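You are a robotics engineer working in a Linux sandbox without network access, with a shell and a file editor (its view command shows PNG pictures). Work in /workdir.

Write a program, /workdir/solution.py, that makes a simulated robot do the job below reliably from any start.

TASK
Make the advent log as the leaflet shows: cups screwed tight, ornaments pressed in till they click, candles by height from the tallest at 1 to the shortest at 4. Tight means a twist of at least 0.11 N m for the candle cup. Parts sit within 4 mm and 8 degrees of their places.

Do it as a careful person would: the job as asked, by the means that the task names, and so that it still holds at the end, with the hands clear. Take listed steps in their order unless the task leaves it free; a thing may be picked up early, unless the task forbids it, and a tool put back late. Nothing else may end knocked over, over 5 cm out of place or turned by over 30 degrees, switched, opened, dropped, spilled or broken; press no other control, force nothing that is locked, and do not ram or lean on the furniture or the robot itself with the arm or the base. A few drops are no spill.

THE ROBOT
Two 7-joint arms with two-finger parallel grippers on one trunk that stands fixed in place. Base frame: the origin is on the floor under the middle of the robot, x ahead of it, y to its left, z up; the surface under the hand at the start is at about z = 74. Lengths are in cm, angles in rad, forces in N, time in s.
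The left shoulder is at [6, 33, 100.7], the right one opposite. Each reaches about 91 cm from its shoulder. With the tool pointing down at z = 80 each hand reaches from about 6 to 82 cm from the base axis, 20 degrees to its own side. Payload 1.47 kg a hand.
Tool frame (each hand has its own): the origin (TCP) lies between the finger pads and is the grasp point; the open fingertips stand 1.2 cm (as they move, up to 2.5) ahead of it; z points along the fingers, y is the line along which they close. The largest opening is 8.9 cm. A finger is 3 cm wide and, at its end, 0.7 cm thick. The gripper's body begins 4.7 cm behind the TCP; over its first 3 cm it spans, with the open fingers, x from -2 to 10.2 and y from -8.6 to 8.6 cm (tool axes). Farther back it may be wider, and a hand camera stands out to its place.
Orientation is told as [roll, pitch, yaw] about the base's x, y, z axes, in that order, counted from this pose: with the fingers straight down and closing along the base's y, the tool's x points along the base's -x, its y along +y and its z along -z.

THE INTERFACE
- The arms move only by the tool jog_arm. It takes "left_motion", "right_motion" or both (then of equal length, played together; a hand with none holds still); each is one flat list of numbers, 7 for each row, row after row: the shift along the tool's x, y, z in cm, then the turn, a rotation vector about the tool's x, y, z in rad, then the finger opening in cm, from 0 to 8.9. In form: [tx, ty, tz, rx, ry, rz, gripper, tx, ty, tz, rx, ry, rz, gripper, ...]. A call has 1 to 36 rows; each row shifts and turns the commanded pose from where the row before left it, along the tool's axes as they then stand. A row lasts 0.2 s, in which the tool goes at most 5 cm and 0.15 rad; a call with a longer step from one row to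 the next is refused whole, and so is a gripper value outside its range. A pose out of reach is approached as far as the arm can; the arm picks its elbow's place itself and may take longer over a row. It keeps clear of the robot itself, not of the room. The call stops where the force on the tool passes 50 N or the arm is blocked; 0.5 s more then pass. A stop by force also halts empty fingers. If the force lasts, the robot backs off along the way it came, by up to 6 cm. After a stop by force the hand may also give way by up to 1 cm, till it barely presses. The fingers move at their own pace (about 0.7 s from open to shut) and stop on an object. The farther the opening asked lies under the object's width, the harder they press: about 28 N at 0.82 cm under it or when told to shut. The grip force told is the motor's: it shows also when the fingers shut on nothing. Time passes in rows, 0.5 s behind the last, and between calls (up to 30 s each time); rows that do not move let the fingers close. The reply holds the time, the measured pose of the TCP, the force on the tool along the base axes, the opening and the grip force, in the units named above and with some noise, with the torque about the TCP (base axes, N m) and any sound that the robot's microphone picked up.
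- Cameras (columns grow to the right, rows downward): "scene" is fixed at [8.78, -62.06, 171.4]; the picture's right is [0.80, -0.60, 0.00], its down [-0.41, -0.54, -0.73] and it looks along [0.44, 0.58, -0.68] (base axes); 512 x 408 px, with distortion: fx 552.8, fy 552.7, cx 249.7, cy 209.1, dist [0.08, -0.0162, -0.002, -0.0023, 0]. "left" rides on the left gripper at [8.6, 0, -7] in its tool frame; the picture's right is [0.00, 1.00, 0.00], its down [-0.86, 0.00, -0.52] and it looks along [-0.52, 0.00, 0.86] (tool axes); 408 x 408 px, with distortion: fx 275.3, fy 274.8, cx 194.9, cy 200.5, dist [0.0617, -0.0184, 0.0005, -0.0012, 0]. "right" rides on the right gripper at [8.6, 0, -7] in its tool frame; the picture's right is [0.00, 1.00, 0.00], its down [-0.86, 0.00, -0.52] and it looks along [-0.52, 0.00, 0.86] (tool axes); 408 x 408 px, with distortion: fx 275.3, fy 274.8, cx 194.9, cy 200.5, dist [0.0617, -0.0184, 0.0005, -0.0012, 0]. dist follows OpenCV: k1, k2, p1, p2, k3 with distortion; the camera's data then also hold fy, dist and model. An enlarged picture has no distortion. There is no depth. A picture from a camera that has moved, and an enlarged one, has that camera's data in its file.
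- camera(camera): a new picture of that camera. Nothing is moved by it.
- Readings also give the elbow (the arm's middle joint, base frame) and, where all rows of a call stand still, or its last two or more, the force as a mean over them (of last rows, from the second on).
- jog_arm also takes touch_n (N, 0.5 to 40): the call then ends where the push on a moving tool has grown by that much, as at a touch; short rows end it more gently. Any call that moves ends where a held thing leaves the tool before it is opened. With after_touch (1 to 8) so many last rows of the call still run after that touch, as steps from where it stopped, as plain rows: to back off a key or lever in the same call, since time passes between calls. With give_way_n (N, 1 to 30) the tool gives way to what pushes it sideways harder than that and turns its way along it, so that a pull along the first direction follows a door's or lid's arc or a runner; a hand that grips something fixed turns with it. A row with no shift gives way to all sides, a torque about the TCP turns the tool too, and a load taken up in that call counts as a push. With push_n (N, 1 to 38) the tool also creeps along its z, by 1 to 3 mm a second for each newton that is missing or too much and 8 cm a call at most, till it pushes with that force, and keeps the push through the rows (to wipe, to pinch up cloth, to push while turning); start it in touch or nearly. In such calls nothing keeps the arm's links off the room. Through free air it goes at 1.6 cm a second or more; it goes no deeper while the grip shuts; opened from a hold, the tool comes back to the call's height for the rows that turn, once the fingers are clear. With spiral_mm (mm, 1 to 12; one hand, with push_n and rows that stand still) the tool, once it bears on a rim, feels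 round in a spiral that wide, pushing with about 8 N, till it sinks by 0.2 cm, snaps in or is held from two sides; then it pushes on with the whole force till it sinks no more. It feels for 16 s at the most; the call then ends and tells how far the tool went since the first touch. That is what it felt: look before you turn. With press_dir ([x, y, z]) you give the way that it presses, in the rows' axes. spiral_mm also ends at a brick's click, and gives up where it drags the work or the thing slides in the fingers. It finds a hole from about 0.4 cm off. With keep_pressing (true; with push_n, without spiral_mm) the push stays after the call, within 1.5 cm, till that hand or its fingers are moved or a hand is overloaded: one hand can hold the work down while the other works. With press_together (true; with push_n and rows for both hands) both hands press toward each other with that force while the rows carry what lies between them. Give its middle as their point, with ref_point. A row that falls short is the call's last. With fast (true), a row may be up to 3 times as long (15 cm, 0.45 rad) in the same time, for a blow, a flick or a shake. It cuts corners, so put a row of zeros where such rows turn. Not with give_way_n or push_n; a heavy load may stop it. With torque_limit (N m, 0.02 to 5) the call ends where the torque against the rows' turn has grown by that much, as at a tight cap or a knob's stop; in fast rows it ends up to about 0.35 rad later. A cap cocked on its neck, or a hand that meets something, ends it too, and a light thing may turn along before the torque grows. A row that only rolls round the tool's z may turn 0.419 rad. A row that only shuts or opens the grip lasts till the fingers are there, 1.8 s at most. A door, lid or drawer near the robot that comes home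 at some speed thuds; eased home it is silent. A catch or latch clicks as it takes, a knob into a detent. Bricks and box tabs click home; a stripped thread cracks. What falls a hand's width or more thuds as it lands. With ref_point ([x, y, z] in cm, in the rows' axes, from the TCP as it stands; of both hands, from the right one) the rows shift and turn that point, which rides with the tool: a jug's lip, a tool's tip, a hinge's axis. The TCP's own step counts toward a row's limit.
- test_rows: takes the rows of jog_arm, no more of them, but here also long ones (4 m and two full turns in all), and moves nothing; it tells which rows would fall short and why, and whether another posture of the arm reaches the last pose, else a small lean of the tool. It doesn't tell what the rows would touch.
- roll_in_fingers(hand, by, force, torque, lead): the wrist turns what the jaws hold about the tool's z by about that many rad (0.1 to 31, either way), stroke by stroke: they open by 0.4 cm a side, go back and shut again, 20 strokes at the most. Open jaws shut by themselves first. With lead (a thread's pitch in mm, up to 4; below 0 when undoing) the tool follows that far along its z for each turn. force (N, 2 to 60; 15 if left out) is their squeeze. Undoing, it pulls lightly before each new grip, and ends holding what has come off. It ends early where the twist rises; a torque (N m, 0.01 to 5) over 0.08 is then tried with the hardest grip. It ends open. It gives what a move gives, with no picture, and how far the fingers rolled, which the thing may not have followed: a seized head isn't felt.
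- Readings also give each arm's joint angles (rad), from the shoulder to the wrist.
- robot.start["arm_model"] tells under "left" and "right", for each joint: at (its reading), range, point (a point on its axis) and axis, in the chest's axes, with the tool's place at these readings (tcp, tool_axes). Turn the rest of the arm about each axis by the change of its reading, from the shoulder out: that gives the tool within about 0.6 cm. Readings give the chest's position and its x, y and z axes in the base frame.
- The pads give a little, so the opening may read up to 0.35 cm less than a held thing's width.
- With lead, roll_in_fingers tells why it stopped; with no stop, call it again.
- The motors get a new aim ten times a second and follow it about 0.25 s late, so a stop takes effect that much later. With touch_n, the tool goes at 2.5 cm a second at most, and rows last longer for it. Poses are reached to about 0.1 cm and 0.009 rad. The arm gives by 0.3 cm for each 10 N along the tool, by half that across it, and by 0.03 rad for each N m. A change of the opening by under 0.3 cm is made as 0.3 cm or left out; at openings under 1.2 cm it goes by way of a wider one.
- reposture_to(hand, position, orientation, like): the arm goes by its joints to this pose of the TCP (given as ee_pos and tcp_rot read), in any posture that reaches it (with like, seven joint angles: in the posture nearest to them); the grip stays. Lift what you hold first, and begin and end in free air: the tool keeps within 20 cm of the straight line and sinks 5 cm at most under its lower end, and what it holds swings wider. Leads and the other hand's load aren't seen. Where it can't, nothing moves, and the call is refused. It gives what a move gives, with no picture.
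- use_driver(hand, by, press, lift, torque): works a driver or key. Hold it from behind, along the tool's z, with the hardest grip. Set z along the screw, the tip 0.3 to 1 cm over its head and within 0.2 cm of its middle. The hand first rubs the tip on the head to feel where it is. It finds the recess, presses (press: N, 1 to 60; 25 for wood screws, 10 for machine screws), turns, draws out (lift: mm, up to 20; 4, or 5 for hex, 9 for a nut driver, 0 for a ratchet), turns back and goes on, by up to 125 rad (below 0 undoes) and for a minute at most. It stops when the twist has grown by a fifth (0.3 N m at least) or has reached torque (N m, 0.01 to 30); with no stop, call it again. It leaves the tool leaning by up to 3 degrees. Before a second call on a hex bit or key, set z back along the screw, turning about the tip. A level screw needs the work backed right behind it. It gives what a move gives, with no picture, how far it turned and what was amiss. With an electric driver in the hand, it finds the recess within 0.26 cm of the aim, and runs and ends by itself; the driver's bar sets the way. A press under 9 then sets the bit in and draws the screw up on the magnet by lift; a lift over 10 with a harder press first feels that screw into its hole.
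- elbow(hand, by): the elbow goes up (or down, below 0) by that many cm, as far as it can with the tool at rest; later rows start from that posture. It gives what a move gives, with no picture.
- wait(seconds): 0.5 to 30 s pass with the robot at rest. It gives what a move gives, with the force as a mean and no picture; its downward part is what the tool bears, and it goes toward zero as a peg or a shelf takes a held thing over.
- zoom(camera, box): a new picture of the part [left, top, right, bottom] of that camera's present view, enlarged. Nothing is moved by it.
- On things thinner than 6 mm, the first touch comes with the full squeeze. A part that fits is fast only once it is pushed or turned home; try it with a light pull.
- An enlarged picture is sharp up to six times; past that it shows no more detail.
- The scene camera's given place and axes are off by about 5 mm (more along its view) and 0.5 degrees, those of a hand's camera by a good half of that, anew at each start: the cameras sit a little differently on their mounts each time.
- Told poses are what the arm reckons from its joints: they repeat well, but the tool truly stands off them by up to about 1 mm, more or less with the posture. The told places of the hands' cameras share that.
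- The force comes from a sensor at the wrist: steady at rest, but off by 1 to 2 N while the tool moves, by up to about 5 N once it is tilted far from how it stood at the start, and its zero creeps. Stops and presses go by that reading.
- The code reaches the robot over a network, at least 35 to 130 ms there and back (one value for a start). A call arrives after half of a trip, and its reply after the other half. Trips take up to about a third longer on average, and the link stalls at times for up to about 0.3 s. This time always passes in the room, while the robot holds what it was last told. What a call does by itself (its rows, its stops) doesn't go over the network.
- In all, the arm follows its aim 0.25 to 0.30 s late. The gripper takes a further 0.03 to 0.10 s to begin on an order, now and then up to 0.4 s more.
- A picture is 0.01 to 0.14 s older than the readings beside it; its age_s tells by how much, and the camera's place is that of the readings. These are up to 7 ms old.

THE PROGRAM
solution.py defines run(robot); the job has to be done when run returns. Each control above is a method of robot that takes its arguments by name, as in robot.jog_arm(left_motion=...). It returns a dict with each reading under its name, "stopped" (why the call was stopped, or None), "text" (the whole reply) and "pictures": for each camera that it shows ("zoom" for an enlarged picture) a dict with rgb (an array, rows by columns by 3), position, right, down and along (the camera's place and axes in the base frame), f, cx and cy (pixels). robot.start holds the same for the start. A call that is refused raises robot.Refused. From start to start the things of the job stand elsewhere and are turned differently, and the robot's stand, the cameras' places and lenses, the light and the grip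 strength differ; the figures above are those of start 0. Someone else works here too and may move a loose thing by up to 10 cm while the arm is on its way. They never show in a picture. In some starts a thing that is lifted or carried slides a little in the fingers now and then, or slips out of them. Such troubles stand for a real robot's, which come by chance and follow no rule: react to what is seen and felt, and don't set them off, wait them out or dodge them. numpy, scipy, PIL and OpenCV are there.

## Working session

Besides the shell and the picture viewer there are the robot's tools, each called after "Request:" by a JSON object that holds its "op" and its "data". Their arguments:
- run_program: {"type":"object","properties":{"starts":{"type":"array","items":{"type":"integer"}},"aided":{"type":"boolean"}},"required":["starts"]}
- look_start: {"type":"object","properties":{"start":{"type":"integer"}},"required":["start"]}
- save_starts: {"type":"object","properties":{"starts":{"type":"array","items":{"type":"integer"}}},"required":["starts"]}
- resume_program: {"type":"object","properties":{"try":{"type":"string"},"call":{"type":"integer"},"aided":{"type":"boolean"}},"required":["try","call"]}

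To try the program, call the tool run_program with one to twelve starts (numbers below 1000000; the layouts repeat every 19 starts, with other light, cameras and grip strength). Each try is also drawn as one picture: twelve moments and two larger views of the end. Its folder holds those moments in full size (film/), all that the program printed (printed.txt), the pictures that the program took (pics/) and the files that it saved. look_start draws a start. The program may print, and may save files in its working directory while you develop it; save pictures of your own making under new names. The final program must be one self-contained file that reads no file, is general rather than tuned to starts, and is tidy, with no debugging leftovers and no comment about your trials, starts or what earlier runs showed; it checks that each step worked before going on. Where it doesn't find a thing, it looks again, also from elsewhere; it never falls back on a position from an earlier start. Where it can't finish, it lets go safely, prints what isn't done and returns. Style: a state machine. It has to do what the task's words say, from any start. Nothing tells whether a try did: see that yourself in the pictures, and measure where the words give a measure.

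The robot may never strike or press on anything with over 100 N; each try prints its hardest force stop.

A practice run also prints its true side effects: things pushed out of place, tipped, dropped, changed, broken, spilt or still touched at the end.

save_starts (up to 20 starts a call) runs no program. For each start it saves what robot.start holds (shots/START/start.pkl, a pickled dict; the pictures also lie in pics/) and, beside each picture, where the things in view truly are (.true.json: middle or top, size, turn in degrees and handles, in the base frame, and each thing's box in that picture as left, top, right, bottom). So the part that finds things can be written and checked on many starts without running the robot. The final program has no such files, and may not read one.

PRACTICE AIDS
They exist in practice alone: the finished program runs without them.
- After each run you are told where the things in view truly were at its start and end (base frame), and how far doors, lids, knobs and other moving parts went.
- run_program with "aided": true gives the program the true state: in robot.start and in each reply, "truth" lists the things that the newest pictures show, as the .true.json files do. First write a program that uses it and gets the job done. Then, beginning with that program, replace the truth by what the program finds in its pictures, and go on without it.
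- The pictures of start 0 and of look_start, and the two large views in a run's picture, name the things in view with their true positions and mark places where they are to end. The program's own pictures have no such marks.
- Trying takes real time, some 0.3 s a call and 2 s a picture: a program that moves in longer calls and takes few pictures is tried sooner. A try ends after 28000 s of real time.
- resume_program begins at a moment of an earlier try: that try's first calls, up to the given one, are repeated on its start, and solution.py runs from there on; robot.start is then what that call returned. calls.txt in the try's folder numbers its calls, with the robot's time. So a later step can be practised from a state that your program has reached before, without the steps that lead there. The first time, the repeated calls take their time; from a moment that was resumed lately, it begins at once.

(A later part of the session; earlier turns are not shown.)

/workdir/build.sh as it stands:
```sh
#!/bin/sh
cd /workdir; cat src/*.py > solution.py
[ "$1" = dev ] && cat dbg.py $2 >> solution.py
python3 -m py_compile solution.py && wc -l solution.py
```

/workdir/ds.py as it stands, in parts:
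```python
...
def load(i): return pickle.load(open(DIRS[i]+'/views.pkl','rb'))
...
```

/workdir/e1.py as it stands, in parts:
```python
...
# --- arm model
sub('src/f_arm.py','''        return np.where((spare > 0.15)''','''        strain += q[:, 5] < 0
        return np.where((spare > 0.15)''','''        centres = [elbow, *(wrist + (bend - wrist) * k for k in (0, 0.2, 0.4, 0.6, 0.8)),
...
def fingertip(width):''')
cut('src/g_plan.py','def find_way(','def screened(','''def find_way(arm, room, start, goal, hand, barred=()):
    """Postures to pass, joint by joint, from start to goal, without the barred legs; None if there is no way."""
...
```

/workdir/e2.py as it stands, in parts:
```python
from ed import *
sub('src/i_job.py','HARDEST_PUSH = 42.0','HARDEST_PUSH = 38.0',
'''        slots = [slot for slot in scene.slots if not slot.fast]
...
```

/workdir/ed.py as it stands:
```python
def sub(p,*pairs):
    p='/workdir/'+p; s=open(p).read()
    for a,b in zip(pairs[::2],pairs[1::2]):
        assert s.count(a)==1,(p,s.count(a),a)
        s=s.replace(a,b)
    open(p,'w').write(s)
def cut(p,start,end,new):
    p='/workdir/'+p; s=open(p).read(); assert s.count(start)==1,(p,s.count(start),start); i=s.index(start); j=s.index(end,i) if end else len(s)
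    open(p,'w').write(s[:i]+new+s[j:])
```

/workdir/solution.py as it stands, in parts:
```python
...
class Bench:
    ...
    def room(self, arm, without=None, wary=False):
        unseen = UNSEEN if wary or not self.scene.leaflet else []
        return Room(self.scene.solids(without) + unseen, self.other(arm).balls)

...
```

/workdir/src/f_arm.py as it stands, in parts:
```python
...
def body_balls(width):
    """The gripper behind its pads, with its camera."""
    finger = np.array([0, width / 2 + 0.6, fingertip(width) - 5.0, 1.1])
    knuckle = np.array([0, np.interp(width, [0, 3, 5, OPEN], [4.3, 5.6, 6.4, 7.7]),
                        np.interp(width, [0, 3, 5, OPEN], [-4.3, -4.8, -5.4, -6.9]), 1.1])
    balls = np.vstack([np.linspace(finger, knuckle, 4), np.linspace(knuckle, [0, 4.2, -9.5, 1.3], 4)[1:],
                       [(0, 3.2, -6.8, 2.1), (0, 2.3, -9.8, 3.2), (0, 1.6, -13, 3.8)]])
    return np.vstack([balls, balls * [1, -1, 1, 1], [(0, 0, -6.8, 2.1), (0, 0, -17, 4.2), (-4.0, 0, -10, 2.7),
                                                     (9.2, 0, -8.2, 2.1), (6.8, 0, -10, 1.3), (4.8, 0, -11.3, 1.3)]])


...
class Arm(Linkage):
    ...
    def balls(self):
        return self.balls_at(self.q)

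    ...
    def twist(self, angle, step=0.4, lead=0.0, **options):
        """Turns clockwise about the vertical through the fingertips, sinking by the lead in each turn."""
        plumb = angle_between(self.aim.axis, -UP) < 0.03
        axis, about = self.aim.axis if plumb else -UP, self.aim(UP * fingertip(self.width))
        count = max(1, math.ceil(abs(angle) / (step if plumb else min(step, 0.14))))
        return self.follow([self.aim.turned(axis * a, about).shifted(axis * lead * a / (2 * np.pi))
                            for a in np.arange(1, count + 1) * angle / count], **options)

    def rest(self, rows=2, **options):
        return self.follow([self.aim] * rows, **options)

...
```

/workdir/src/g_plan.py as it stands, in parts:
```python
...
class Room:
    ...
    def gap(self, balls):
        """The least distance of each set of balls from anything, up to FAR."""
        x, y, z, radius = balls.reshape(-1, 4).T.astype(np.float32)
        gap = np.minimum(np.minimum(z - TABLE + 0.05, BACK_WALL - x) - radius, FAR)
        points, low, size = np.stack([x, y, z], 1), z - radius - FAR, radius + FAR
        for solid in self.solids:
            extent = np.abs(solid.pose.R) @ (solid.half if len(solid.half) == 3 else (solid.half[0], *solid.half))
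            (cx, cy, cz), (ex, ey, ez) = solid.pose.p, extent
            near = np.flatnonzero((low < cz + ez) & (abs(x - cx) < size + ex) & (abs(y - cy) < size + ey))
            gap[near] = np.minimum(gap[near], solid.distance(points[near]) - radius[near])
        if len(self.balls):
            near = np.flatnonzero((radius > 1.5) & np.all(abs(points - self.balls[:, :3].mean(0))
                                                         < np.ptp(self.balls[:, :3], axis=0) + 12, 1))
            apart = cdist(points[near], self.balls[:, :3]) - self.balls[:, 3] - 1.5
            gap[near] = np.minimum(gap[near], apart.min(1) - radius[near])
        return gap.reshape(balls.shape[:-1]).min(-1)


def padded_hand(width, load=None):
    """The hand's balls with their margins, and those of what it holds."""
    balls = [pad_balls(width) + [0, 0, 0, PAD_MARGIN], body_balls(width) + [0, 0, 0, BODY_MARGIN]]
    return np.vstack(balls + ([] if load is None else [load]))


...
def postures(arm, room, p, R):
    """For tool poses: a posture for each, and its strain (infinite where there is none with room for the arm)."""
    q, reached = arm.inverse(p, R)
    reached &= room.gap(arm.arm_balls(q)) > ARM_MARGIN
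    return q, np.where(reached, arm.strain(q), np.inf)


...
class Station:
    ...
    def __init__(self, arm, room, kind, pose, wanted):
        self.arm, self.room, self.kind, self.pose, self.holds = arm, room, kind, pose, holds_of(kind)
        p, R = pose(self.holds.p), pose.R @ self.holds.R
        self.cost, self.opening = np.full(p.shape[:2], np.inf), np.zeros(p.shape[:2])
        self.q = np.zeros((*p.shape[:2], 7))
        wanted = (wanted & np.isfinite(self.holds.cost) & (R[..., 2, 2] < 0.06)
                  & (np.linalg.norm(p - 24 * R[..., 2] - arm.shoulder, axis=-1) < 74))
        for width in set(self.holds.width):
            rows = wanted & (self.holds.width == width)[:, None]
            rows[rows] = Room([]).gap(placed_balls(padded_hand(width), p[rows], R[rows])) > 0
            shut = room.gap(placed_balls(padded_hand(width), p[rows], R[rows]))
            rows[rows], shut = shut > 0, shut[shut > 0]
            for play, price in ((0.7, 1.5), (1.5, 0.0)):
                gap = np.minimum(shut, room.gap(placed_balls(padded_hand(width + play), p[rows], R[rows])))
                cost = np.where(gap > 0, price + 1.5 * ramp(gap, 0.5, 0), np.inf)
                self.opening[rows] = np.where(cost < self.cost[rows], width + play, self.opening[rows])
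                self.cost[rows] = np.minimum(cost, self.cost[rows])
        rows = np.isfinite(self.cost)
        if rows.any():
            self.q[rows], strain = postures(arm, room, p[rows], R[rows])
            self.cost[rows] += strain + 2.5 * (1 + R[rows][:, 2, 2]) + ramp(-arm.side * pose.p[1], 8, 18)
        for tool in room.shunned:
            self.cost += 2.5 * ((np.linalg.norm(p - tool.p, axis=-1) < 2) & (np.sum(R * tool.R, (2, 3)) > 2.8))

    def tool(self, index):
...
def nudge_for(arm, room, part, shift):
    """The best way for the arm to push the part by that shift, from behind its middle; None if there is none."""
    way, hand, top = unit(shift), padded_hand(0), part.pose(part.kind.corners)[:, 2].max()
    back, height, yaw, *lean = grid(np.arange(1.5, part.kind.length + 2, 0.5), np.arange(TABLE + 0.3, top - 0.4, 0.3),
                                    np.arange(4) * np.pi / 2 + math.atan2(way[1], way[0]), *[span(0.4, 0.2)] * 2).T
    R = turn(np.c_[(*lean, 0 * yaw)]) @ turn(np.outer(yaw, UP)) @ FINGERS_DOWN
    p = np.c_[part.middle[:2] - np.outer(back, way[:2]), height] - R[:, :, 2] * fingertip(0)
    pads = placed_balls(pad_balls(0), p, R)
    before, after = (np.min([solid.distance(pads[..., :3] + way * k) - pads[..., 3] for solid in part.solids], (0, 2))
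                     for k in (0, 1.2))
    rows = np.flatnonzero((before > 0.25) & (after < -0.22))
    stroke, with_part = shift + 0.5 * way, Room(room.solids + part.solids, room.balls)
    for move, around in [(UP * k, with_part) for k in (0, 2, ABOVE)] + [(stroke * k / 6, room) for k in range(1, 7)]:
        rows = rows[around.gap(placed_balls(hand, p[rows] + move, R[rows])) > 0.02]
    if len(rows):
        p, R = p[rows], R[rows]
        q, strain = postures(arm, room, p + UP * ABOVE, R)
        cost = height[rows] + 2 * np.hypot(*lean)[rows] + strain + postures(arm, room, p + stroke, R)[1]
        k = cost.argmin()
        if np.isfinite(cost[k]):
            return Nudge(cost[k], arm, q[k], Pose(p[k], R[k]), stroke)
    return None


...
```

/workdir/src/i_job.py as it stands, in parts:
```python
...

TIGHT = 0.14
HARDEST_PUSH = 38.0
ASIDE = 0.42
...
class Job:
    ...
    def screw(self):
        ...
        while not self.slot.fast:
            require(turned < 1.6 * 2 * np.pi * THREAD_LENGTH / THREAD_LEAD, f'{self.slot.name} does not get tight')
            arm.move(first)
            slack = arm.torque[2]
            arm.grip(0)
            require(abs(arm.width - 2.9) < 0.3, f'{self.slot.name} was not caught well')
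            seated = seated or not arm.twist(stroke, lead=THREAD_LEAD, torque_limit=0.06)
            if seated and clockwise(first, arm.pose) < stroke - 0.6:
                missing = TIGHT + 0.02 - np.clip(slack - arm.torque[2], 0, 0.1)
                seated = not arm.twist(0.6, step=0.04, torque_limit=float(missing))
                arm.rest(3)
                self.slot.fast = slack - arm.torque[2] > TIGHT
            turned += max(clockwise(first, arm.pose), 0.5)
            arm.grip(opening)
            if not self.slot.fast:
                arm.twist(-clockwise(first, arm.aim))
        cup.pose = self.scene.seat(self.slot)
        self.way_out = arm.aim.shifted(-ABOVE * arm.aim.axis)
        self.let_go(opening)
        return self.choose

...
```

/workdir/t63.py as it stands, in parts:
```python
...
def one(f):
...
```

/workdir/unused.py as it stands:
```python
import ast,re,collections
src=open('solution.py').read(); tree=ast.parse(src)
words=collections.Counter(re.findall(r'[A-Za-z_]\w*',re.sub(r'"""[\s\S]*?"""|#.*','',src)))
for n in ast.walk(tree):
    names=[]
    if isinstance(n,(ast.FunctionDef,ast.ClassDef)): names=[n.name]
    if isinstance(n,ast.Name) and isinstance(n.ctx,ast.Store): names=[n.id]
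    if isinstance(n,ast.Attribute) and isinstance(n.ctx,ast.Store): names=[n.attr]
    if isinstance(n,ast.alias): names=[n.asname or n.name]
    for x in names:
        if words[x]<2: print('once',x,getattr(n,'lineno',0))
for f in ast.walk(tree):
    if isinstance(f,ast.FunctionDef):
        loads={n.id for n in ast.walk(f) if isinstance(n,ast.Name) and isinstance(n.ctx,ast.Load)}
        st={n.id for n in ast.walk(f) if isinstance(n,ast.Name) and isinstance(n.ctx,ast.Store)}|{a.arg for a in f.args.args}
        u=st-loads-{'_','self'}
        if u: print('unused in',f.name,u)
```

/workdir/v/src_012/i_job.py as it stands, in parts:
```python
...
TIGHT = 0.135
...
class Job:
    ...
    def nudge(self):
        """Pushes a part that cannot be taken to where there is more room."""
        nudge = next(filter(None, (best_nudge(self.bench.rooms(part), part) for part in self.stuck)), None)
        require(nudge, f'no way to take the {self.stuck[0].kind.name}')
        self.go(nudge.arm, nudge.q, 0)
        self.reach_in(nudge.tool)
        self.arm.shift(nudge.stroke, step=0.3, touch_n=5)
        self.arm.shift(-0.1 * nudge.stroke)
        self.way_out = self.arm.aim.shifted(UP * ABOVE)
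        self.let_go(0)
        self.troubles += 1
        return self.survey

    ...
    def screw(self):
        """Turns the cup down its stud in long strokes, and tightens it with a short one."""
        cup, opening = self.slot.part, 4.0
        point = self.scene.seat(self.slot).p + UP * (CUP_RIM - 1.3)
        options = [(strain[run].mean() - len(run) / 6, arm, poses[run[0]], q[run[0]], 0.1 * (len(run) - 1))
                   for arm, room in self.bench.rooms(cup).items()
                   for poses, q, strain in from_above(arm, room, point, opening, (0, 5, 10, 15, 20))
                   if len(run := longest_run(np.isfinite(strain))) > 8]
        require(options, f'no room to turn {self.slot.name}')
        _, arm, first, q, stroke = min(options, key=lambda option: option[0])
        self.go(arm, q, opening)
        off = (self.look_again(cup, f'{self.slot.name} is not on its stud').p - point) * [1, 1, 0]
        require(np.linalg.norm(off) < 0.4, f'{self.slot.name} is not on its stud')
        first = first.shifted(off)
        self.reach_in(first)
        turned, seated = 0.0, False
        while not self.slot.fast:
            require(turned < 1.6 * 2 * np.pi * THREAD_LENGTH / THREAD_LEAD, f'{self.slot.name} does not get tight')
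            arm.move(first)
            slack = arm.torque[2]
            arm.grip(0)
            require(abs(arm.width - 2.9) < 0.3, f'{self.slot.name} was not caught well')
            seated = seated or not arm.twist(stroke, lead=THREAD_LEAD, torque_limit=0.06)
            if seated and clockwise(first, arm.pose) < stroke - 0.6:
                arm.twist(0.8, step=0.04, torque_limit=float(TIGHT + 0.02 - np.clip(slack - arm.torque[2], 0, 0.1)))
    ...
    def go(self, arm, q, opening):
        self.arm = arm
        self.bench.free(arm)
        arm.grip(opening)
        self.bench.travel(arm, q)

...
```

```bash
cd /workdir && pkill -f t63.py; head -12 dev.py; python3 - <<'E'
from ed import *
sub('src/f_arm.py',
"""                       [(0, 3.2, -6.8, 2.1), (0, 2.3, -9.8, 3.2), (0, 1.6, -13, 3.8)]])
""",
"""                       [(x, y, -5.6, 1.0) for x in (-2.1, 2.1) for y in (0.7, 2.1, 3.5)],
                       [(0, 3.2, -6.8, 2.1), (0, 2.3, -9.8, 3.2), (0, 1.6, -13, 3.8)]])
""")
sub('src/g_plan.py',
"""        return gap.reshape(balls.shape[:-1]).min(-1)

""",
"""        return gap.reshape(balls.shape[:-1]).min(-1)

    def reluctance(self, p, R):
        \"\"\"The extra cost of tool poses that are much like shunned ones.\"\"\"
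        return sum(2.5 * ((np.linalg.norm(p - tool.p, axis=-1) < 2) & (np.sum(R * tool.R, (-2, -1)) > 2.8))
                   for tool in self.shunned)

""",
"""        for tool in room.shunned:
            self.cost += 2.5 * ((np.linalg.norm(p - tool.p, axis=-1) < 2) & (np.sum(R * tool.R, (2, 3)) > 2.8))
""",
"""        self.cost += room.reluctance(p, R)
""",
"""        cost = height[rows] + 2 * np.hypot(*lean)[rows] + strain + postures(arm, room, p + stroke, R)[1]
""",
"""        strain += postures(arm, room, p + stroke, R)[1]
        cost = height[rows] + 2 * np.hypot(*lean)[rows] + strain + room.reluctance(p, R)
""")
sub('src/i_job.py',
"""        self.go(nudge.arm, nudge.q, 0)
""",
"""        self.bench.shunned.append(nudge.tool)
        self.go(nudge.arm, nudge.q, 0)
""",
"""TIGHT = 0.14
""",
"""TIGHT, TWIST_STEP, MOST_STOPS = 0.14, 0.02, 5
""",
'''        """Turns the cup down its stud in long strokes, and tightens it with a short one."""
''',
'''        """Turns the cup down its stud in long strokes, and tightens it with short ones, each harder than the last.

        It is tight once it bears the twist at rest or, since the pads creep, has stopped all the harder strokes."""
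''',
"""        turned, seated = 0.0, False
""",
"""        turned, seated, stops = 0.0, False, 0
""",
"""                missing = TIGHT + 0.02 - np.clip(slack - arm.torque[2], 0, 0.1)
                seated = not arm.twist(0.6, step=0.04, torque_limit=float(missing))
                arm.rest(3)
                self.slot.fast = slack - arm.torque[2] > TIGHT
""",
"""                missing = TIGHT + TWIST_STEP * (stops + 1) - np.clip(slack - arm.torque[2], 0, 0.1)
                seated = not arm.twist(0.6, step=0.04, torque_limit=float(missing))
                stops = stops + 1 if seated else 0
                arm.rest(3)
                self.slot.fast = slack - arm.torque[2] > TIGHT or stops == MOST_STOPS
""")
E
grep -n "body_balls\|hand_balls" src/*.py | cut -c1-150
```

```text
import sys,glob,pickle,time
exec(''.join(open(f).read() for f in sorted(glob.glob(__import__('os').environ.get('SRC','/workdir/src')+'/*.py'))))
from ds import load,truth,mont
DEBUG=0
np.set_printoptions(precision=3,suppress=True,linewidth=170)
def dataset(i):
    V=load(i); cams={h:Camera() for h in HANDS}
    for h in HANDS: cams[h].balance([v['rgb'] for v in V if v['hand']==h and v['tag']==('wide',0)])
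    out=[]
    for v in V:
        balls=np.zeros((0,4))
        if 'hand_balls' in globals():
src/f_arm.py:45:def body_balls(width):
src/f_arm.py:57:def hand_balls(width):
src/f_arm.py:58:    return np.vstack([pad_balls(width), body_balls(width)])
src/f_arm.py:175:        return np.vstack([placed_balls(hand_balls(self.width), tool.p, tool.R), self.arm_balls(q[None])[0]])
src/g_plan.py:42:    balls = [pad_balls(width) + [0, 0, 0, PAD_MARGIN], body_balls(width) + [0, 0, 0, BODY_MARGIN]]
src/i_job.py:131:        require(line_posture(arm, self.bench.room(arm), arm.q, self.tool, hand_balls(arm.width)) is not None,
```

```bash
cd /workdir && sed -i 's/F+=S$/F+=S[1::3]/' t63.py && export OMP_NUM_THREADS=1 OPENBLAS_NUM_THREADS=1 && (time python3 t63.py /tmp/new.pkl; SRC=/workdir/src_024_backup python3 t63.py /tmp/old.pkl) 2>&1 | tail -12; python3 - <<'E'
import pickle,collections
a,b=pickle.load(open('/tmp/old.pkl','rb')),pickle.load(open('/tmp/new.pkl','rb'))
print(len(a),collections.Counter(v and v[1] for v in a.values()),collections.Counter(v and v[1] for v in b.values()))
for f in a:
    if a[f]!=b[f]: print(f[5:],a[f],b[f])
E
```

```text
19 181

real	3m48.559s
user	7m20.168s
sys	0m7.838s
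19 181
181 Counter({0: 139, 2: 18, 9: 8, 1: 8, None: 7, 3: 1}) Counter({0: 139, 2: 18, 9: 8, 1: 8, None: 7, 3: 1})
026_start323/scene_0101.pkl ('cup', 0, 1.0) ('cup', 0, 1.3)
026_start310/scene_0703.pkl ('cone', 9, 77.4) ('cone', 9, 77.2)
026_start310/scene_0790.pkl ('cone', 9, 77.0) ('cone', 9, 78.6)
026_start310/scene_0913.pkl ('cone', 9, 77.0) ('cone', 9, 78.6)
026_start310/scene_0998.pkl ('cone', 9, 77.0) ('cone', 9, 78.6)
026_start310/scene_1120.pkl ('cone', 9, 77.0) ('cone', 9, 77.3)
023_start278/scene_1203.pkl ('star', 9, 75.6) ('star', 9, 76.2)
023_start271/scene_0383.pkl ('cup', 0, 0.5) ('cup', 0, 0.7)
023_start269/scene_0081.pkl ('cup', 0, 0.5) ('cup', 0, 0.7)
021_start235/scene_0211.pkl ('cup', 0, 0.5) ('cup', 0, 0.7)
021_start235/scene_0338.pkl ('cup', 0, 0.5) ('cup', 0, 0.7)
019_start218/scene_0457.pkl ('cup', 0, 0.8) ('cup', 0, 1.0)
019_start217/scene_0208.pkl ('cup', 0, 0.5) ('cup', 0, 0.7)
019_start213/scene_0222.pkl ('cup', 0, 0.5) ('cup', 0, 0.7)
```

```bash
cd /workdir && ./build.sh && awk 'length>120' solution.py | wc -l && python3 unused.py; cp -r src src_029_backup; cp solution.py final_029.py; diff final_024.py solution.py | grep -c '^[<>]'
```

```text
2265 solution.py
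0
once __matmul__ 85
once __call__ 88
26
```

Request:
{"op": "run_program", "data": {"starts": [324,325,326,327,328,329,330,331,332,340,341,342]}}

```text
start 324: the program ran to its end; ended at 1357 s after 914 calls; force stops 0; side effects: none; picture: runs/029_start324/film.png
truly, at the start (base frame, cm): log slice middle [59.8, -7.0, 76.6], turned -90.0 degrees; tallest candle middle [69.2, 16.6, 80.6], turned 74.0 degrees; tall candle middle [67.5, 10.8, 79.4], turned 74.0 degrees; short candle middle [70.9, 22.3, 78.1], turned 74.0 degrees; shortest candle middle [63.0, 18.4, 76.9], turned 74.0 degrees; candle cup middle [61.8, 23.5, 77.0], turned -88.0 degrees; candle cup middle [47.9, 13.6, 75.4], turned -107.0 degrees; candle cup middle [71.2, -24.2, 75.4], turned -100.0 degrees; candle cup middle [68.6, -37.5, 77.0], turned 124.0 degrees; frosted cone middle [52.5, -20.2, 75.5], turned -41.0 degrees; frosted cone middle [59.0, -38.1, 77.2], turned -83.0 degrees; wooden toadstool middle [57.5, -26.2, 76.8], turned -83.0 degrees; wooden toadstool middle [52.6, -38.9, 76.8], turned -83.0 degrees; star pick middle [64.7, -31.4, 79.9], turned -83.0 degrees; candle board middle [63.0, 18.4, 74.8], turned -106.0 degrees; pick board middle [58.3, -32.2, 74.8], turned -83.0 degrees
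truly, at the end (base frame, cm): log slice middle [59.7, -7.0, 76.6], turned -90.0 degrees; tallest candle middle [64.4, -2.4, 86.0], turned 55.0 degrees; tall candle middle [64.4, -11.7, 84.7], turned 48.0 degrees; short candle middle [55.0, -11.7, 83.5], turned 43.0 degrees; shortest candle middle [55.0, -2.3, 82.2], turned 60.0 degrees; candle cup middle [55.0, -2.3, 79.9], turned -104.0 degrees; candle cup middle [64.4, -2.3, 79.9], turned 127.0 degrees; candle cup middle [55.0, -11.7, 79.9], turned -134.0 degrees; candle cup middle [64.4, -11.7, 79.9], turned 158.0 degrees; frosted cone middle [67.5, -7.0, 80.2], turned 164.0 degrees; frosted cone middle [51.9, -7.0, 80.2], turned -48.0 degrees; wooden toadstool middle [59.7, -14.8, 79.8], turned -67.0 degrees; wooden toadstool middle [59.7, 0.8, 79.8], turned -37.0 degrees; star pick middle [59.7, -7.0, 82.9], turned -90.0 degrees; pick board middle [58.3, -32.2, 74.8], turned -83.0 degrees; candle board middle [63.0, 18.4, 74.8], turned -106.0 degrees
The advent log is made.

start 325: the program ran to its end; ended at 1232 s after 806 calls; force stops 0; side effects: none; picture: runs/029_start325/film.png
truly, at the start (base frame, cm): log slice middle [62.4, 9.0, 76.6], turned -92.0 degrees; tallest candle middle [69.1, 33.0, 80.6], turned 73.0 degrees; tall candle middle [67.3, 27.3, 79.4], turned 73.0 degrees; short candle middle [70.9, 38.7, 78.1], turned 73.0 degrees; shortest candle middle [62.9, 35.0, 76.9], turned 73.0 degrees; candle cup middle [56.5, 38.7, 77.0], turned -42.0 degrees; candle cup middle [55.3, 28.5, 77.0], turned -120.0 degrees; candle cup middle [68.1, -7.0, 77.0], turned 151.0 degrees; candle cup middle [74.6, -24.4, 75.4], turned 76.0 degrees; frosted cone middle [52.8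, -11.0, 77.2], turned -83.0 degrees; frosted cone middle [59.3, -25.7, 77.2], turned 111.0 degrees; wooden toadstool middle [59.2, -10.2, 76.8], turned -83.0 degrees; wooden toadstool middle [46.0, -23.4, 75.8], turned -178.0 degrees; star pick middle [66.4, -15.4, 79.9], turned -83.0 degrees; candle board middle [62.9, 35.0, 74.8], turned -107.0 degrees; pick board middle [60.0, -16.2, 74.8], turned -83.0 degrees
truly, at the end (base frame, cm): log slice middle [62.3, 9.0, 76.6], turned -91.0 degrees; tallest candle middle [67.1, 13.7, 86.0], turned 52.0 degrees; tall candle middle [66.9, 4.2, 84.7], turned 64.0 degrees; short candle middle [57.5, 4.4, 83.5], turned 38.0 degrees; shortest candle middle [57.7, 13.8, 82.2], turned 55.0 degrees; candle cup middle [57.7, 13.8, 79.9], turned -58.0 degrees; candle cup middle [67.1, 13.6, 79.9], turned -127.0 degrees; candle cup middle [57.5, 4.4, 79.9], turned 159.0 degrees; candle cup middle [66.9, 4.2, 79.9], turned 20.0 degrees; frosted cone middle [70.1, 8.9, 80.2], turned -59.0 degrees; frosted cone middle [54.5, 9.2, 80.2], turned 149.0 degrees; wooden toadstool middle [62.4, 16.8, 79.8], turned -55.0 degrees; wooden toadstool middle [62.1, 1.2, 79.8], turned -175.0 degrees; star pick middle [62.3, 9.0, 82.9], turned -90.0 degrees; candle board middle [62.9, 35.0, 74.8], turned -107.0 degrees; pick board middle [60.0, -16.2, 74.8], turned -83.0 degrees
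The advent log is made.

start 326: the program ran to its end; ended at 1270 s after 803 calls; force stops 0; side effects: none; picture: runs/029_start326/film.png
truly, at the start (base frame, cm): log slice middle [59.0, -5.8, 76.6], turned -91.0 degrees; tallest candle middle [67.3, 17.0, 80.6], turned 90.0 degrees; tall candle middle [67.3, 11.0, 79.4], turned 90.0 degrees; short candle middle [67.3, 23.0, 78.1], turned 90.0 degrees; shortest candle middle [60.8, 17.0, 76.9], turned 90.0 degrees; candle cup middle [57.1, 30.1, 75.4], turned 18.0 degrees; candle cup middle [51.9, 8.8, 77.0], turned 54.0 degrees; candle cup middle [64.0, -23.7, 77.0], turned 14.0 degrees; candle cup middle [68.3, -43.8, 75.4], turned 176.0 degrees; frosted cone middle [52.4, -26.0, 77.2], turned -84.0 degrees; frosted cone middle [52.5, -43.0, 75.4], turned -155.0 degrees; wooden toadstool middle [58.9, -25.3, 76.8], turned -84.0 degrees; wooden toadstool middle [43.9, -24.7, 76.3], turned -173.0 degrees; star pick middle [65.9, -30.6, 79.9], turned -84.0 degrees; candle board middle [60.8, 17.0, 74.8], turned -90.0 degrees; pick board middle [59.5, -31.3, 74.8], turned -84.0 degrees
truly, at the end (base frame, cm): log slice middle [58.9, -5.8, 76.6], turned -92.0 degrees; tallest candle middle [63.7, -1.2, 86.0], turned 79.0 degrees; tall candle middle [63.5, -10.6, 84.7], turned 78.0 degrees; short candle middle [54.0, -10.3, 83.5], turned 56.0 degrees; shortest candle middle [54.3, -1.0, 82.2], turned 78.0 degrees; candle cup middle [54.1, -10.4, 79.9], turned 51.0 degrees; candle cup middle [63.7, -1.2, 79.9], turned 63.0 degrees; candle cup middle [54.3, -1.0, 79.9], turned 40.0 degrees; candle cup middle [63.5, -10.6, 79.9], turned 94.0 degrees; frosted cone middle [51.1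, -5.6, 80.2], turned -72.0 degrees; frosted cone middle [66.7, -6.0, 80.2], turned 135.0 degrees; wooden toadstool middle [58.7, -13.6, 79.8], turned -65.0 degrees; wooden toadstool middle [59.1, 2.0, 79.9], turned -106.0 degrees; star pick middle [58.9, -5.8, 82.9], turned -91.0 degrees; pick board middle [59.5, -31.2, 74.8], turned -84.0 degrees; candle board middle [60.8, 17.0, 74.8], turned -90.0 degrees
The advent log is made.

start 327: the program ran to its end; ended at 1200 s after 762 calls; force stops 0; side effects: none; picture: runs/029_start327/film.png
truly, at the start (base frame, cm): log slice middle [62.3, 3.2, 76.6], turned -12.0 degrees; tallest candle middle [75.4, 29.9, 80.6], turned 92.0 degrees; tall candle middle [75.6, 23.9, 79.4], turned 92.0 degrees; short candle middle [75.3, 35.9, 78.1], turned 92.0 degrees; shortest candle middle [68.9, 29.7, 76.9], turned 92.0 degrees; candle cup middle [63.9, 33.5, 77.0], turned -23.0 degrees; candle cup middle [60.0, 25.1, 77.0], turned -143.0 degrees; candle cup middle [72.3, -15.0, 77.0], turned 90.0 degrees; candle cup middle [79.5, -28.6, 75.4], turned 84.0 degrees; frosted cone middle [59.3, -15.0, 77.2], turned -90.0 degrees; frosted cone middle [46.2, -19.6, 75.5], turned -80.0 degrees; wooden toadstool middle [65.8, -15.0, 76.8], turned -90.0 degrees; wooden toadstool middle [55.9, -35.1, 76.1], turned -142.0 degrees; star pick middle [72.3, -21.0, 79.9], turned -90.0 degrees; two-hook tree half middle [70.3, -74.9, 85.0], turned -90.0 degrees; tree board middle [74.3, -75.5, 74.8], turned -90.0 degrees
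truly, at the end (base frame, cm): log slice middle [62.3, 3.2, 76.6], turned -13.0 degrees; tallest candle middle [58.7, 8.8, 86.0], turned 77.0 degrees; tall candle middle [67.9, 6.8, 84.7], turned 76.0 degrees; short candle middle [65.8, -2.4, 83.5], turned 57.0 degrees; shortest candle middle [56.6, -0.3, 82.2], turned 58.0 degrees; candle cup middle [67.9, 6.7, 79.9], turned -44.0 degrees; candle cup middle [58.7, 8.8, 79.9], turned -162.0 degrees; candle cup middle [56.6, -0.3, 79.9], turned 115.0 degrees; candle cup middle [65.8, -2.4, 79.9], turned 130.0 degrees; frosted cone middle [64.0, 10.8, 80.2], turned -46.0 degrees; frosted cone middle [60.5, -4.4, 80.2], turned 130.0 degrees; wooden toadstool middle [54.7, 4.9, 79.8], turned -72.0 degrees; wooden toadstool middle [69.9, 1.5, 79.9], turned 152.0 degrees; star pick middle [62.3, 3.2, 82.9], turned -12.0 degrees; pick board middle [65.8, -21.0, 74.8], turned -90.0 degrees; candle board middle [68.9, 29.7, 74.8], turned -88.0 degrees
The advent log is made.

start 328: the program ran to its end; ended at 1334 s after 880 calls; force stops 1, the hardest at 50 N; side effects: none; picture: runs/029_start328/film.png
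truly, at the start (base frame, cm): log slice middle [60.1, -0.8, 76.6], turned -95.0 degrees; tallest candle middle [67.3, 22.0, 80.6], turned 90.0 degrees; tall candle middle [67.3, 16.0, 79.4], turned 90.0 degrees; short candle middle [63.1, 32.1, 77.7], turned -97.0 degrees; shortest candle middle [60.8, 22.0, 76.9], turned 90.0 degrees; candle cup middle [56.2, 27.3, 77.0], turned -80.0 degrees; candle cup middle [56.8, 16.4, 77.0], turned 84.0 degrees; candle cup middle [74.1, -21.4, 75.4], turned 114.0 degrees; candle cup middle [67.3, -32.0, 77.0], turned 90.0 degrees; frosted cone middle [47.2, -21.2, 75.4], turned 149.0 degrees; frosted cone middle [75.1, -34.1, 75.5], turned -81.0 degrees; wooden toadstool middle [60.8, -20.0, 76.8], turned -90.0 degrees; wooden toadstool middle [54.3, -32.0, 76.8], turned -90.0 degrees; star pick middle [67.3, -26.0, 79.9], turned -90.0 degrees; candle board middle [60.8, 22.0, 74.8], turned -90.0 degrees; pick board middle [60.8, -26.0, 74.8], turned -90.0 degrees
truly, at the end (base frame, cm): log slice middle [60.1, -0.8, 76.6], turned -95.0 degrees; tallest candle middle [65.3, 3.4, 86.0], turned 71.0 degrees; tall candle middle [64.4, -5.9, 84.7], turned 78.0 degrees; short candle middle [55.0, -5.0, 83.5], turned -141.0 degrees; shortest candle middle [55.9, 4.3, 82.2], turned 79.0 degrees; candle cup middle [65.3, 3.4, 79.9], turned -88.0 degrees; candle cup middle [55.0, -5.0, 79.9], turned 72.0 degrees; candle cup middle [55.9, 4.3, 79.9], turned 51.0 degrees; candle cup middle [64.4, -5.9, 79.9], turned 125.0 degrees; frosted cone middle [67.9, -1.5, 80.2], turned -127.0 degrees; frosted cone middle [52.4, 0.0, 80.2], turned 171.0 degrees; wooden toadstool middle [59.4, -8.6, 79.8], turned -79.0 degrees; wooden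 toadstool middle [60.9, 7.0, 79.8], turned -50.0 degrees; star pick middle [60.1, -0.8, 82.9], turned -95.0 degrees; pick board middle [60.8, -26.0, 74.8], turned -90.0 degrees; candle board middle [60.8, 22.0, 74.8], turned -90.0 degrees
The advent log is made.

start 329: the program ran to its end; ended at 1487 s after 969 calls; force stops 1, the hardest at 54 N; side effects: none; picture: runs/029_start329/film.png
truly, at the start (base frame, cm): log slice middle [64.0, -7.1, 76.6], turned 6.0 degrees; tallest candle middle [70.8, 19.1, 80.6], turned 97.0 degrees; tall candle middle [71.5, 13.1, 79.4], turned 97.0 degrees; short candle middle [77.0, 25.7, 77.7], turned 154.0 degrees; shortest candle middle [64.4, 18.3, 76.9], turned 97.0 degrees; candle cup middle [59.7, 25.9, 77.0], turned -179.0 degrees; candle cup middle [59.8, 13.1, 77.0], turned 146.0 degrees; candle cup middle [77.7, -25.3, 75.4], turned -117.0 degrees; candle cup middle [67.5, -30.8, 77.0], turned 80.0 degrees; frosted cone middle [78.2, -30.0, 75.5], turned 51.0 degrees; frosted cone middle [83.0, -43.2, 75.5], turned -71.0 degrees; wooden toadstool middle [65.8, -25.0, 76.8], turned -90.0 degrees; wooden toadstool middle [59.3, -37.0, 76.8], turned -90.0 degrees; star pick middle [72.3, -31.0, 79.9], turned -90.0 degrees; pick board middle [65.8, -31.0, 74.8], turned -90.0 degrees; candle board middle [64.4, 18.3, 74.8], turned -83.0 degrees
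truly, at the end (base frame, cm): log slice middle [64.0, -7.1, 76.6], turned 6.0 degrees; tallest candle middle [58.9, -2.9, 86.0], turned 70.0 degrees; tall candle middle [68.2, -1.9, 84.7], turned 77.0 degrees; short candle middle [69.2, -11.3, 83.5], turned 153.0 degrees; shortest candle middle [59.8, -12.2, 82.2], turned 65.0 degrees; candle cup middle [59.8, -12.2, 79.9], turned 159.0 degrees; candle cup middle [58.9, -2.9, 79.9], turned 139.0 degrees; candle cup middle [68.2, -1.9, 79.9], turned -91.0 degrees; candle cup middle [69.2, -11.3, 79.9], turned 99.0 degrees; frosted cone middle [63.2, 0.7, 80.2], turned -115.0 degrees; frosted cone middle [64.8, -14.8, 80.2], turned 116.0 degrees; wooden toadstool middle [56.2, -7.9, 79.8], turned -77.0 degrees; wooden toadstool middle [71.8, -6.3, 79.8], turned -81.0 degrees; star pick middle [64.0, -7.1, 82.9], turned 6.0 degrees; pick board middle [65.8, -31.0, 74.8], turned -90.0 degrees; candle board middle [64.4, 18.3, 74.8], turned -83.0 degrees
The advent log is made.

start 330: the program ran to its end; ended at 619 s after 770 calls; force stops 0; side effects: none; picture: runs/029_start330/film.png
truly, at the start (base frame, cm): log slice middle [52.7, 8.2, 76.6], turned 76.0 degrees; tallest candle middle [67.3, 32.0, 80.6], turned 90.0 degrees; tall candle middle [67.3, 26.0, 79.4], turned 90.0 degrees; short candle middle [71.0, 42.1, 77.7], turned -155.0 degrees; shortest candle middle [60.8, 32.0, 76.9], turned 90.0 degrees; candle cup middle [56.8, 44.8, 75.4], turned -15.0 degrees; candle cup middle [54.6, 29.5, 77.0], turned 50.0 degrees; candle cup middle [67.3, -10.0, 77.0], turned 90.0 degrees; candle cup middle [67.3, -22.0, 77.0], turned 90.0 degrees; frosted cone middle [77.8, -21.9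, 75.4], turned 51.0 degrees; frosted cone middle [60.8, -22.0, 77.2], turned -90.0 degrees; wooden toadstool middle [60.8, -10.0, 76.8], turned -90.0 degrees; wooden toadstool middle [50.5, -16.3, 76.8], turned 145.0 degrees; star pick middle [67.3, -16.0, 79.9], turned -90.0 degrees; two-hook tree half middle [65.3, -69.9, 85.0], turned -90.0 degrees; tree board middle [69.3, -70.5, 74.8], turned -90.0 degrees
truly, at the end (base frame, cm): log slice middle [52.7, 8.2, 76.6], turned 76.0 degrees; tallest candle middle [67.3, 32.0, 80.6], turned 90.0 degrees; tall candle middle [67.3, 26.0, 79.4], turned 90.0 degrees; short candle middle [71.0, 42.1, 77.7], turned -155.0 degrees; shortest candle middle [60.8, 32.0, 76.9], turned 90.0 degrees; candle cup middle [56.8, 44.8, 75.4], turned -15.0 degrees; candle cup middle [54.6, 29.5, 77.0], turned 50.0 degrees; candle cup middle [67.3, -10.0, 77.0], turned 90.0 degrees; candle cup middle [67.3, -22.0, 77.0], turned 90.0 degrees; frosted cone middle [77.8, -21.9, 75.4], turned 51.0 degrees; frosted cone middle [60.8, -22.0, 77.2], turned -90.0 degrees; wooden toadstool middle [60.8, -10.0, 76.8], turned -90.0 degrees; wooden toadstool middle [50.5, -16.3, 76.8], turned 145.0 degrees; star pick middle [67.3, -16.0, 79.9], turned -90.0 degrees; candle board middle [60.8, 32.0, 74.8], turned -90.0 degrees; pick board middle [60.8, -16.0, 74.8], turned -90.0 degrees
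survey: the marks on the log are not clear
survey: the marks on the log are not clear
survey: the marks on the log are not clear
survey: the marks on the log are not clear
survey: the marks on the log are not clear
survey: the marks on the log are not clear
survey: the marks on the log are not clear
survey: the marks on the log are not clear
survey: the marks on the log are not clear
survey: the marks on the log are not clear
survey: the marks on the log are not clear
survey: the marks on the log are not clear
survey: the marks on the log are not clear
survey: the marks on the log are not clear
survey: the marks on the log are not clear
survey: the marks on the log are not clear
Not done: cup 1, cup 2, cup 3, cup 4, cone, cone, toadstool, toadstool, star, tallest candle, tall candle, short candle, shortest candle

start 331: the program ran to its end; ended at 1243 s after 790 calls; force stops 0; side effects: none; picture: runs/029_start331/film.png
truly, at the start (base frame, cm): log slice middle [59.4, 2.6, 76.6], turned -94.0 degrees; tallest candle middle [74.8, 26.6, 80.6], turned 77.0 degrees; tall candle middle [73.4, 20.8, 79.4], turned 77.0 degrees; short candle middle [76.2, 32.4, 78.1], turned 77.0 degrees; shortest candle middle [68.5, 28.1, 76.9], turned 77.0 degrees; candle cup middle [63.2, 30.9, 77.0], turned 152.0 degrees; candle cup middle [63.9, 20.6, 77.0], turned 106.0 degrees; candle cup middle [79.4, -19.5, 75.4], turned 62.0 degrees; candle cup middle [67.9, -22.1, 77.0], turned -58.0 degrees; frosted cone middle [59.3, -15.0, 77.2], turned -90.0 degrees; frosted cone middle [65.8, -27.0, 77.2], turned -90.0 degrees; wooden toadstool middle [65.8, -15.0, 76.8], turned -90.0 degrees; star pick middle [72.3, -21.0, 79.9], turned -90.0 degrees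; two-hook tree half middle [70.3, -74.9, 85.0], turned -90.0 degrees; tree board middle [74.3, -75.5, 74.8], turned -90.0 degrees; candle board middle [68.5, 28.1, 74.8], turned -103.0 degrees
truly, at the end (base frame, cm): log slice middle [59.4, 2.5, 76.6], turned -94.0 degrees; tallest candle middle [64.4, 6.9, 86.0], turned 61.0 degrees; tall candle middle [63.8, -2.5, 84.7], turned 56.0 degrees; short candle middle [54.4, -1.9, 83.5], turned 42.0 degrees; shortest candle middle [55.0, 7.5, 82.2], turned 57.0 degrees; candle cup middle [64.4, 6.9, 79.9], turned 138.0 degrees; candle cup middle [63.8, -2.5, 79.9], turned 85.0 degrees; candle cup middle [55.0, 7.5, 79.9], turned 51.0 degrees; candle cup middle [54.4, -1.8, 79.9], turned -27.0 degrees; frosted cone middle [51.6, 3.1, 80.2], turned -69.0 degrees; frosted cone middle [67.2, 2.0, 80.2], turned -62.0 degrees; wooden toadstool middle [58.9, -5.2, 79.8], turned -77.0 degrees; wooden toadstool middle [59.9, 10.3, 79.8], turned -4.0 degrees; star pick middle [59.4, 2.5, 82.9], turned -94.0 degrees; pick board middle [65.8, -21.0, 74.8], turned -90.0 degrees; candle board middle [68.5, 28.1, 74.8], turned -103.0 degrees
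The advent log is made.

start 332: the program ran to its end; ended at 1356 s after 890 calls; force stops 0; side effects: none; picture: runs/029_start332/film.png
truly, at the start (base frame, cm): log slice middle [65.3, 5.0, 76.6], turned -88.0 degrees; tallest candle middle [72.6, 27.6, 80.6], turned 88.0 degrees; tall candle middle [72.4, 21.6, 79.4], turned 88.0 degrees; short candle middle [72.8, 33.6, 78.1], turned 88.0 degrees; shortest candle middle [66.1, 27.8, 76.9], turned 88.0 degrees; candle cup middle [64.5, 34.5, 77.0], turned -47.0 degrees; candle cup middle [53.1, 26.2, 75.4], turned 60.0 degrees; candle cup middle [72.9, -14.5, 77.0], turned 85.0 degrees; candle cup middle [74.0, -28.9, 77.0], turned -80.0 degrees; frosted cone middle [67.2, -8.3, 75.6], turned 11.0 degrees; frosted cone middle [82.5, -22.8, 75.5], turned -9.0 degrees; wooden toadstool middle [54.4, -11.9, 75.7], turned 163.0 degrees; wooden toadstool middle [58.9, -25.3, 76.8], turned -95.0 degrees; star pick middle [72.4, -20.4, 79.9], turned -95.0 degrees; candle board middle [66.1, 27.8, 74.8], turned -92.0 degrees; two-hook tree half middle [70.3, -74.9, 85.0], turned -90.0 degrees
truly, at the end (base frame, cm): log slice middle [65.0, 5.1, 76.6], turned -89.0 degrees; tallest candle middle [69.6, 9.9, 86.0], turned 76.0 degrees; tall candle middle [69.8, 0.5, 84.7], turned 74.0 degrees; short candle middle [60.4, 0.3, 83.5], turned 62.0 degrees; shortest candle middle [60.2, 9.7, 82.2], turned 63.0 degrees; candle cup middle [60.4, 0.3, 79.9], turned -69.0 degrees; candle cup middle [69.8, 0.5, 79.9], turned -95.0 degrees; candle cup middle [60.2, 9.7, 79.9], turned 106.0 degrees; candle cup middle [69.6, 9.9, 79.9], turned -157.0 degrees; frosted cone middle [57.2,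 4.9, 80.2], turned -73.0 degrees; frosted cone middle [72.8, 5.3, 80.2], turned -115.0 degrees; wooden toadstool middle [65.2, -2.7, 79.8], turned -81.0 degrees; wooden toadstool middle [64.8, 12.9, 79.8], turned -18.0 degrees; star pick middle [65.0, 5.1, 82.9], turned -89.0 degrees; candle board middle [66.1, 27.8, 74.8], turned -92.0 degrees; pick board middle [65.8, -20.0, 74.8], turned -94.0 degrees
carry: the right arm was stopped on its way or lost its load
The advent log is made.

start 340: the program ran to its end; ended at 1593 s after 993 calls; force stops 0; side effects: none; picture: runs/029_start340/film.png
truly, at the start (base frame, cm): log slice middle [68.7, 3.2, 76.6], turned -88.0 degrees; tallest candle middle [73.5, 27.7, 80.6], turned 93.0 degrees; tall candle middle [73.8, 21.7, 79.4], turned 93.0 degrees; short candle middle [73.2, 33.7, 78.1], turned 93.0 degrees; shortest candle middle [67.0, 27.4, 76.9], turned 93.0 degrees; candle cup middle [61.6, 34.3, 77.0], turned -61.0 degrees; candle cup middle [61.3, 23.2, 77.0], turned 173.0 degrees; candle cup middle [80.4, -16.4, 75.4], turned -77.0 degrees; candle cup middle [68.0, -22.1, 77.0], turned 100.0 degrees; frosted cone middle [51.0, -13.2, 75.4], turned 176.0 degrees; frosted cone middle [65.8, -27.0, 77.2], turned -90.0 degrees; wooden toadstool middle [51.8, -17.6, 76.3], turned 152.0 degrees; wooden toadstool middle [61.0, -32.4, 75.7], turned -18.0 degrees; star pick middle [72.3, -21.0, 79.9], turned -90.0 degrees; pick board middle [65.8, -21.0, 74.8], turned -90.0 degrees; candle board middle [67.0, 27.4, 74.8], turned -87.0 degrees
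truly, at the end (base frame, cm): log slice middle [68.7, 3.1, 76.6], turned -89.0 degrees; tallest candle middle [73.3, 7.9, 86.0], turned 78.0 degrees; tall candle middle [73.4, -1.5, 84.7], turned 55.0 degrees; short candle middle [64.1, -1.7, 83.5], turned 53.0 degrees; shortest candle middle [63.9, 7.7, 82.2], turned 81.0 degrees; candle cup middle [73.3, 7.9, 79.9], turned -63.0 degrees; candle cup middle [64.0, -1.7, 79.9], turned 156.0 degrees; candle cup middle [73.4, -1.5, 79.9], turned -168.0 degrees; candle cup middle [63.9, 7.7, 79.9], turned 122.0 degrees; frosted cone middle [60.9, 2.9, 80.2], turned -75.0 degrees; frosted cone middle [76.5, 3.2, 80.2], turned -129.0 degrees; wooden toadstool middle [68.5, 10.9, 79.8], turned 1.0 degrees; wooden toadstool middle [68.8, -4.7, 79.8], turned -87.0 degrees; star pick middle [68.7, 3.1, 82.9], turned -89.0 degrees; candle board middle [67.0, 27.4, 74.8], turned -87.0 degrees; pick board middle [65.8, -21.0, 74.8], turned -90.0 degrees
The advent log is made.

start 341: the program ran to its end; ended at 1324 s after 838 calls; force stops 0; side effects: none; picture: runs/029_start341/film.png
truly, at the start (base frame, cm): log slice middle [57.0, 0.3, 76.6], turned -89.0 degrees; tallest candle middle [68.4, 24.5, 80.6], turned 100.0 degrees; tall candle middle [69.5, 18.6, 79.4], turned 100.0 degrees; short candle middle [67.3, 30.5, 78.1], turned 100.0 degrees; shortest candle middle [62.0, 23.4, 76.9], turned 100.0 degrees; candle cup middle [54.2, 29.7, 77.0], turned -138.0 degrees; candle cup middle [56.7, 16.3, 77.0], turned 100.0 degrees; candle cup middle [62.9, -26.5, 77.0], turned 52.0 degrees; candle cup middle [68.6, -39.0, 75.4], turned 5.0 degrees; frosted cone middle [54.3, -20.0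, 77.2], turned -90.0 degrees; frosted cone middle [72.4, -10.3, 75.4], turned 122.0 degrees; wooden toadstool middle [60.8, -20.0, 76.8], turned -90.0 degrees; wooden toadstool middle [74.0, -25.0, 76.3], turned 26.0 degrees; star pick middle [67.3, -26.0, 79.9], turned -90.0 degrees; candle board middle [62.0, 23.4, 74.8], turned -80.0 degrees; two-hook tree half middle [65.3, -79.9, 85.0], turned -90.0 degrees
truly, at the end (base frame, cm): log slice middle [57.0, 0.2, 76.6], turned -89.0 degrees; tallest candle middle [61.5, 5.0, 86.0], turned 81.0 degrees; tall candle middle [61.8, -4.4, 84.7], turned 87.0 degrees; short candle middle [52.4, -4.6, 83.5], turned 58.0 degrees; shortest candle middle [52.1, 4.8, 82.2], turned 77.0 degrees; candle cup middle [61.8, -4.4, 79.9], turned -169.0 degrees; candle cup middle [61.6, 5.0, 79.9], turned 92.0 degrees; candle cup middle [52.4, -4.6, 79.9], turned 79.0 degrees; candle cup middle [52.2, 4.8, 79.9], turned 19.0 degrees; frosted cone middle [64.8, 0.4, 80.2], turned -76.0 degrees; frosted cone middle [49.2, 0.0, 80.2], turned -44.0 degrees; wooden toadstool middle [56.8, 8.0, 79.8], turned -66.0 degrees; wooden toadstool middle [57.2, -7.6, 79.8], turned -173.0 degrees; star pick middle [57.0, 0.2, 82.9], turned -88.0 degrees; pick board middle [60.8, -26.0, 74.8], turned -90.0 degrees; candle board middle [62.0, 23.4, 74.8], turned -80.0 degrees
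The advent log is made.

start 342: the program ran to its end; ended at 1236 s after 770 calls; force stops 0; side effects: none; picture: runs/029_start342/film.png
truly, at the start (base frame, cm): log slice middle [66.1, 6.5, 76.6], turned -88.0 degrees; tallest candle middle [71.6, 31.5, 80.6], turned 86.0 degrees; tall candle middle [71.2, 25.6, 79.4], turned 86.0 degrees; short candle middle [76.9, 33.9, 77.7], turned -1.0 degrees; shortest candle middle [65.1, 32.0, 76.9], turned 86.0 degrees; candle cup middle [57.9, 41.0, 77.0], turned 76.0 degrees; candle cup middle [58.6, 24.2, 77.0], turned -83.0 degrees; candle cup middle [72.7, -10.5, 77.0], turned 92.0 degrees; candle cup middle [76.2, -24.9, 77.0], turned -107.0 degrees; frosted cone middle [59.7, -11.0, 77.2], turned -88.0 degrees; frosted cone middle [66.6, -22.7, 77.2], turned -88.0 degrees; wooden toadstool middle [66.2, -10.7, 76.8], turned -88.0 degrees; wooden toadstool middle [60.2, -23.0, 76.8], turned -88.0 degrees; star pick middle [72.9, -16.5, 79.9], turned -88.0 degrees; candle board middle [65.1, 32.0, 74.8], turned -94.0 degrees
truly, at the end (base frame, cm): log slice middle [65.9, 6.7, 76.6], turned -88.0 degrees; tallest candle middle [70.4, 11.5, 86.0], turned 73.0 degrees; tall candle middle [70.8, 2.1, 84.7], turned 74.0 degrees; short candle middle [61.4, 1.8, 83.5], turned -37.0 degrees; shortest candle middle [61.1, 11.2, 82.2], turned 70.0 degrees; candle cup middle [70.4, 11.5, 79.9], turned 55.0 degrees; candle cup middle [61.1, 11.2, 79.9], turned -93.0 degrees; candle cup middle [61.4, 1.8, 79.9], turned 122.0 degrees; candle cup middle [70.8, 2.2, 79.9], turned -85.0 degrees; frosted cone middle [58.1, 6.4, 80.2], turned -74.0 degrees; frosted cone middle [73.7, 7.0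, 80.2], turned -105.0 degrees; wooden toadstool middle [66.2, -1.1, 79.8], turned -83.0 degrees; wooden toadstool middle [65.6, 14.5, 79.8], turned -30.0 degrees; star pick middle [65.9, 6.7, 82.9], turned -88.0 degrees; candle board middle [65.0, 32.0, 74.8], turned -94.0 degrees
The advent log is made.
```

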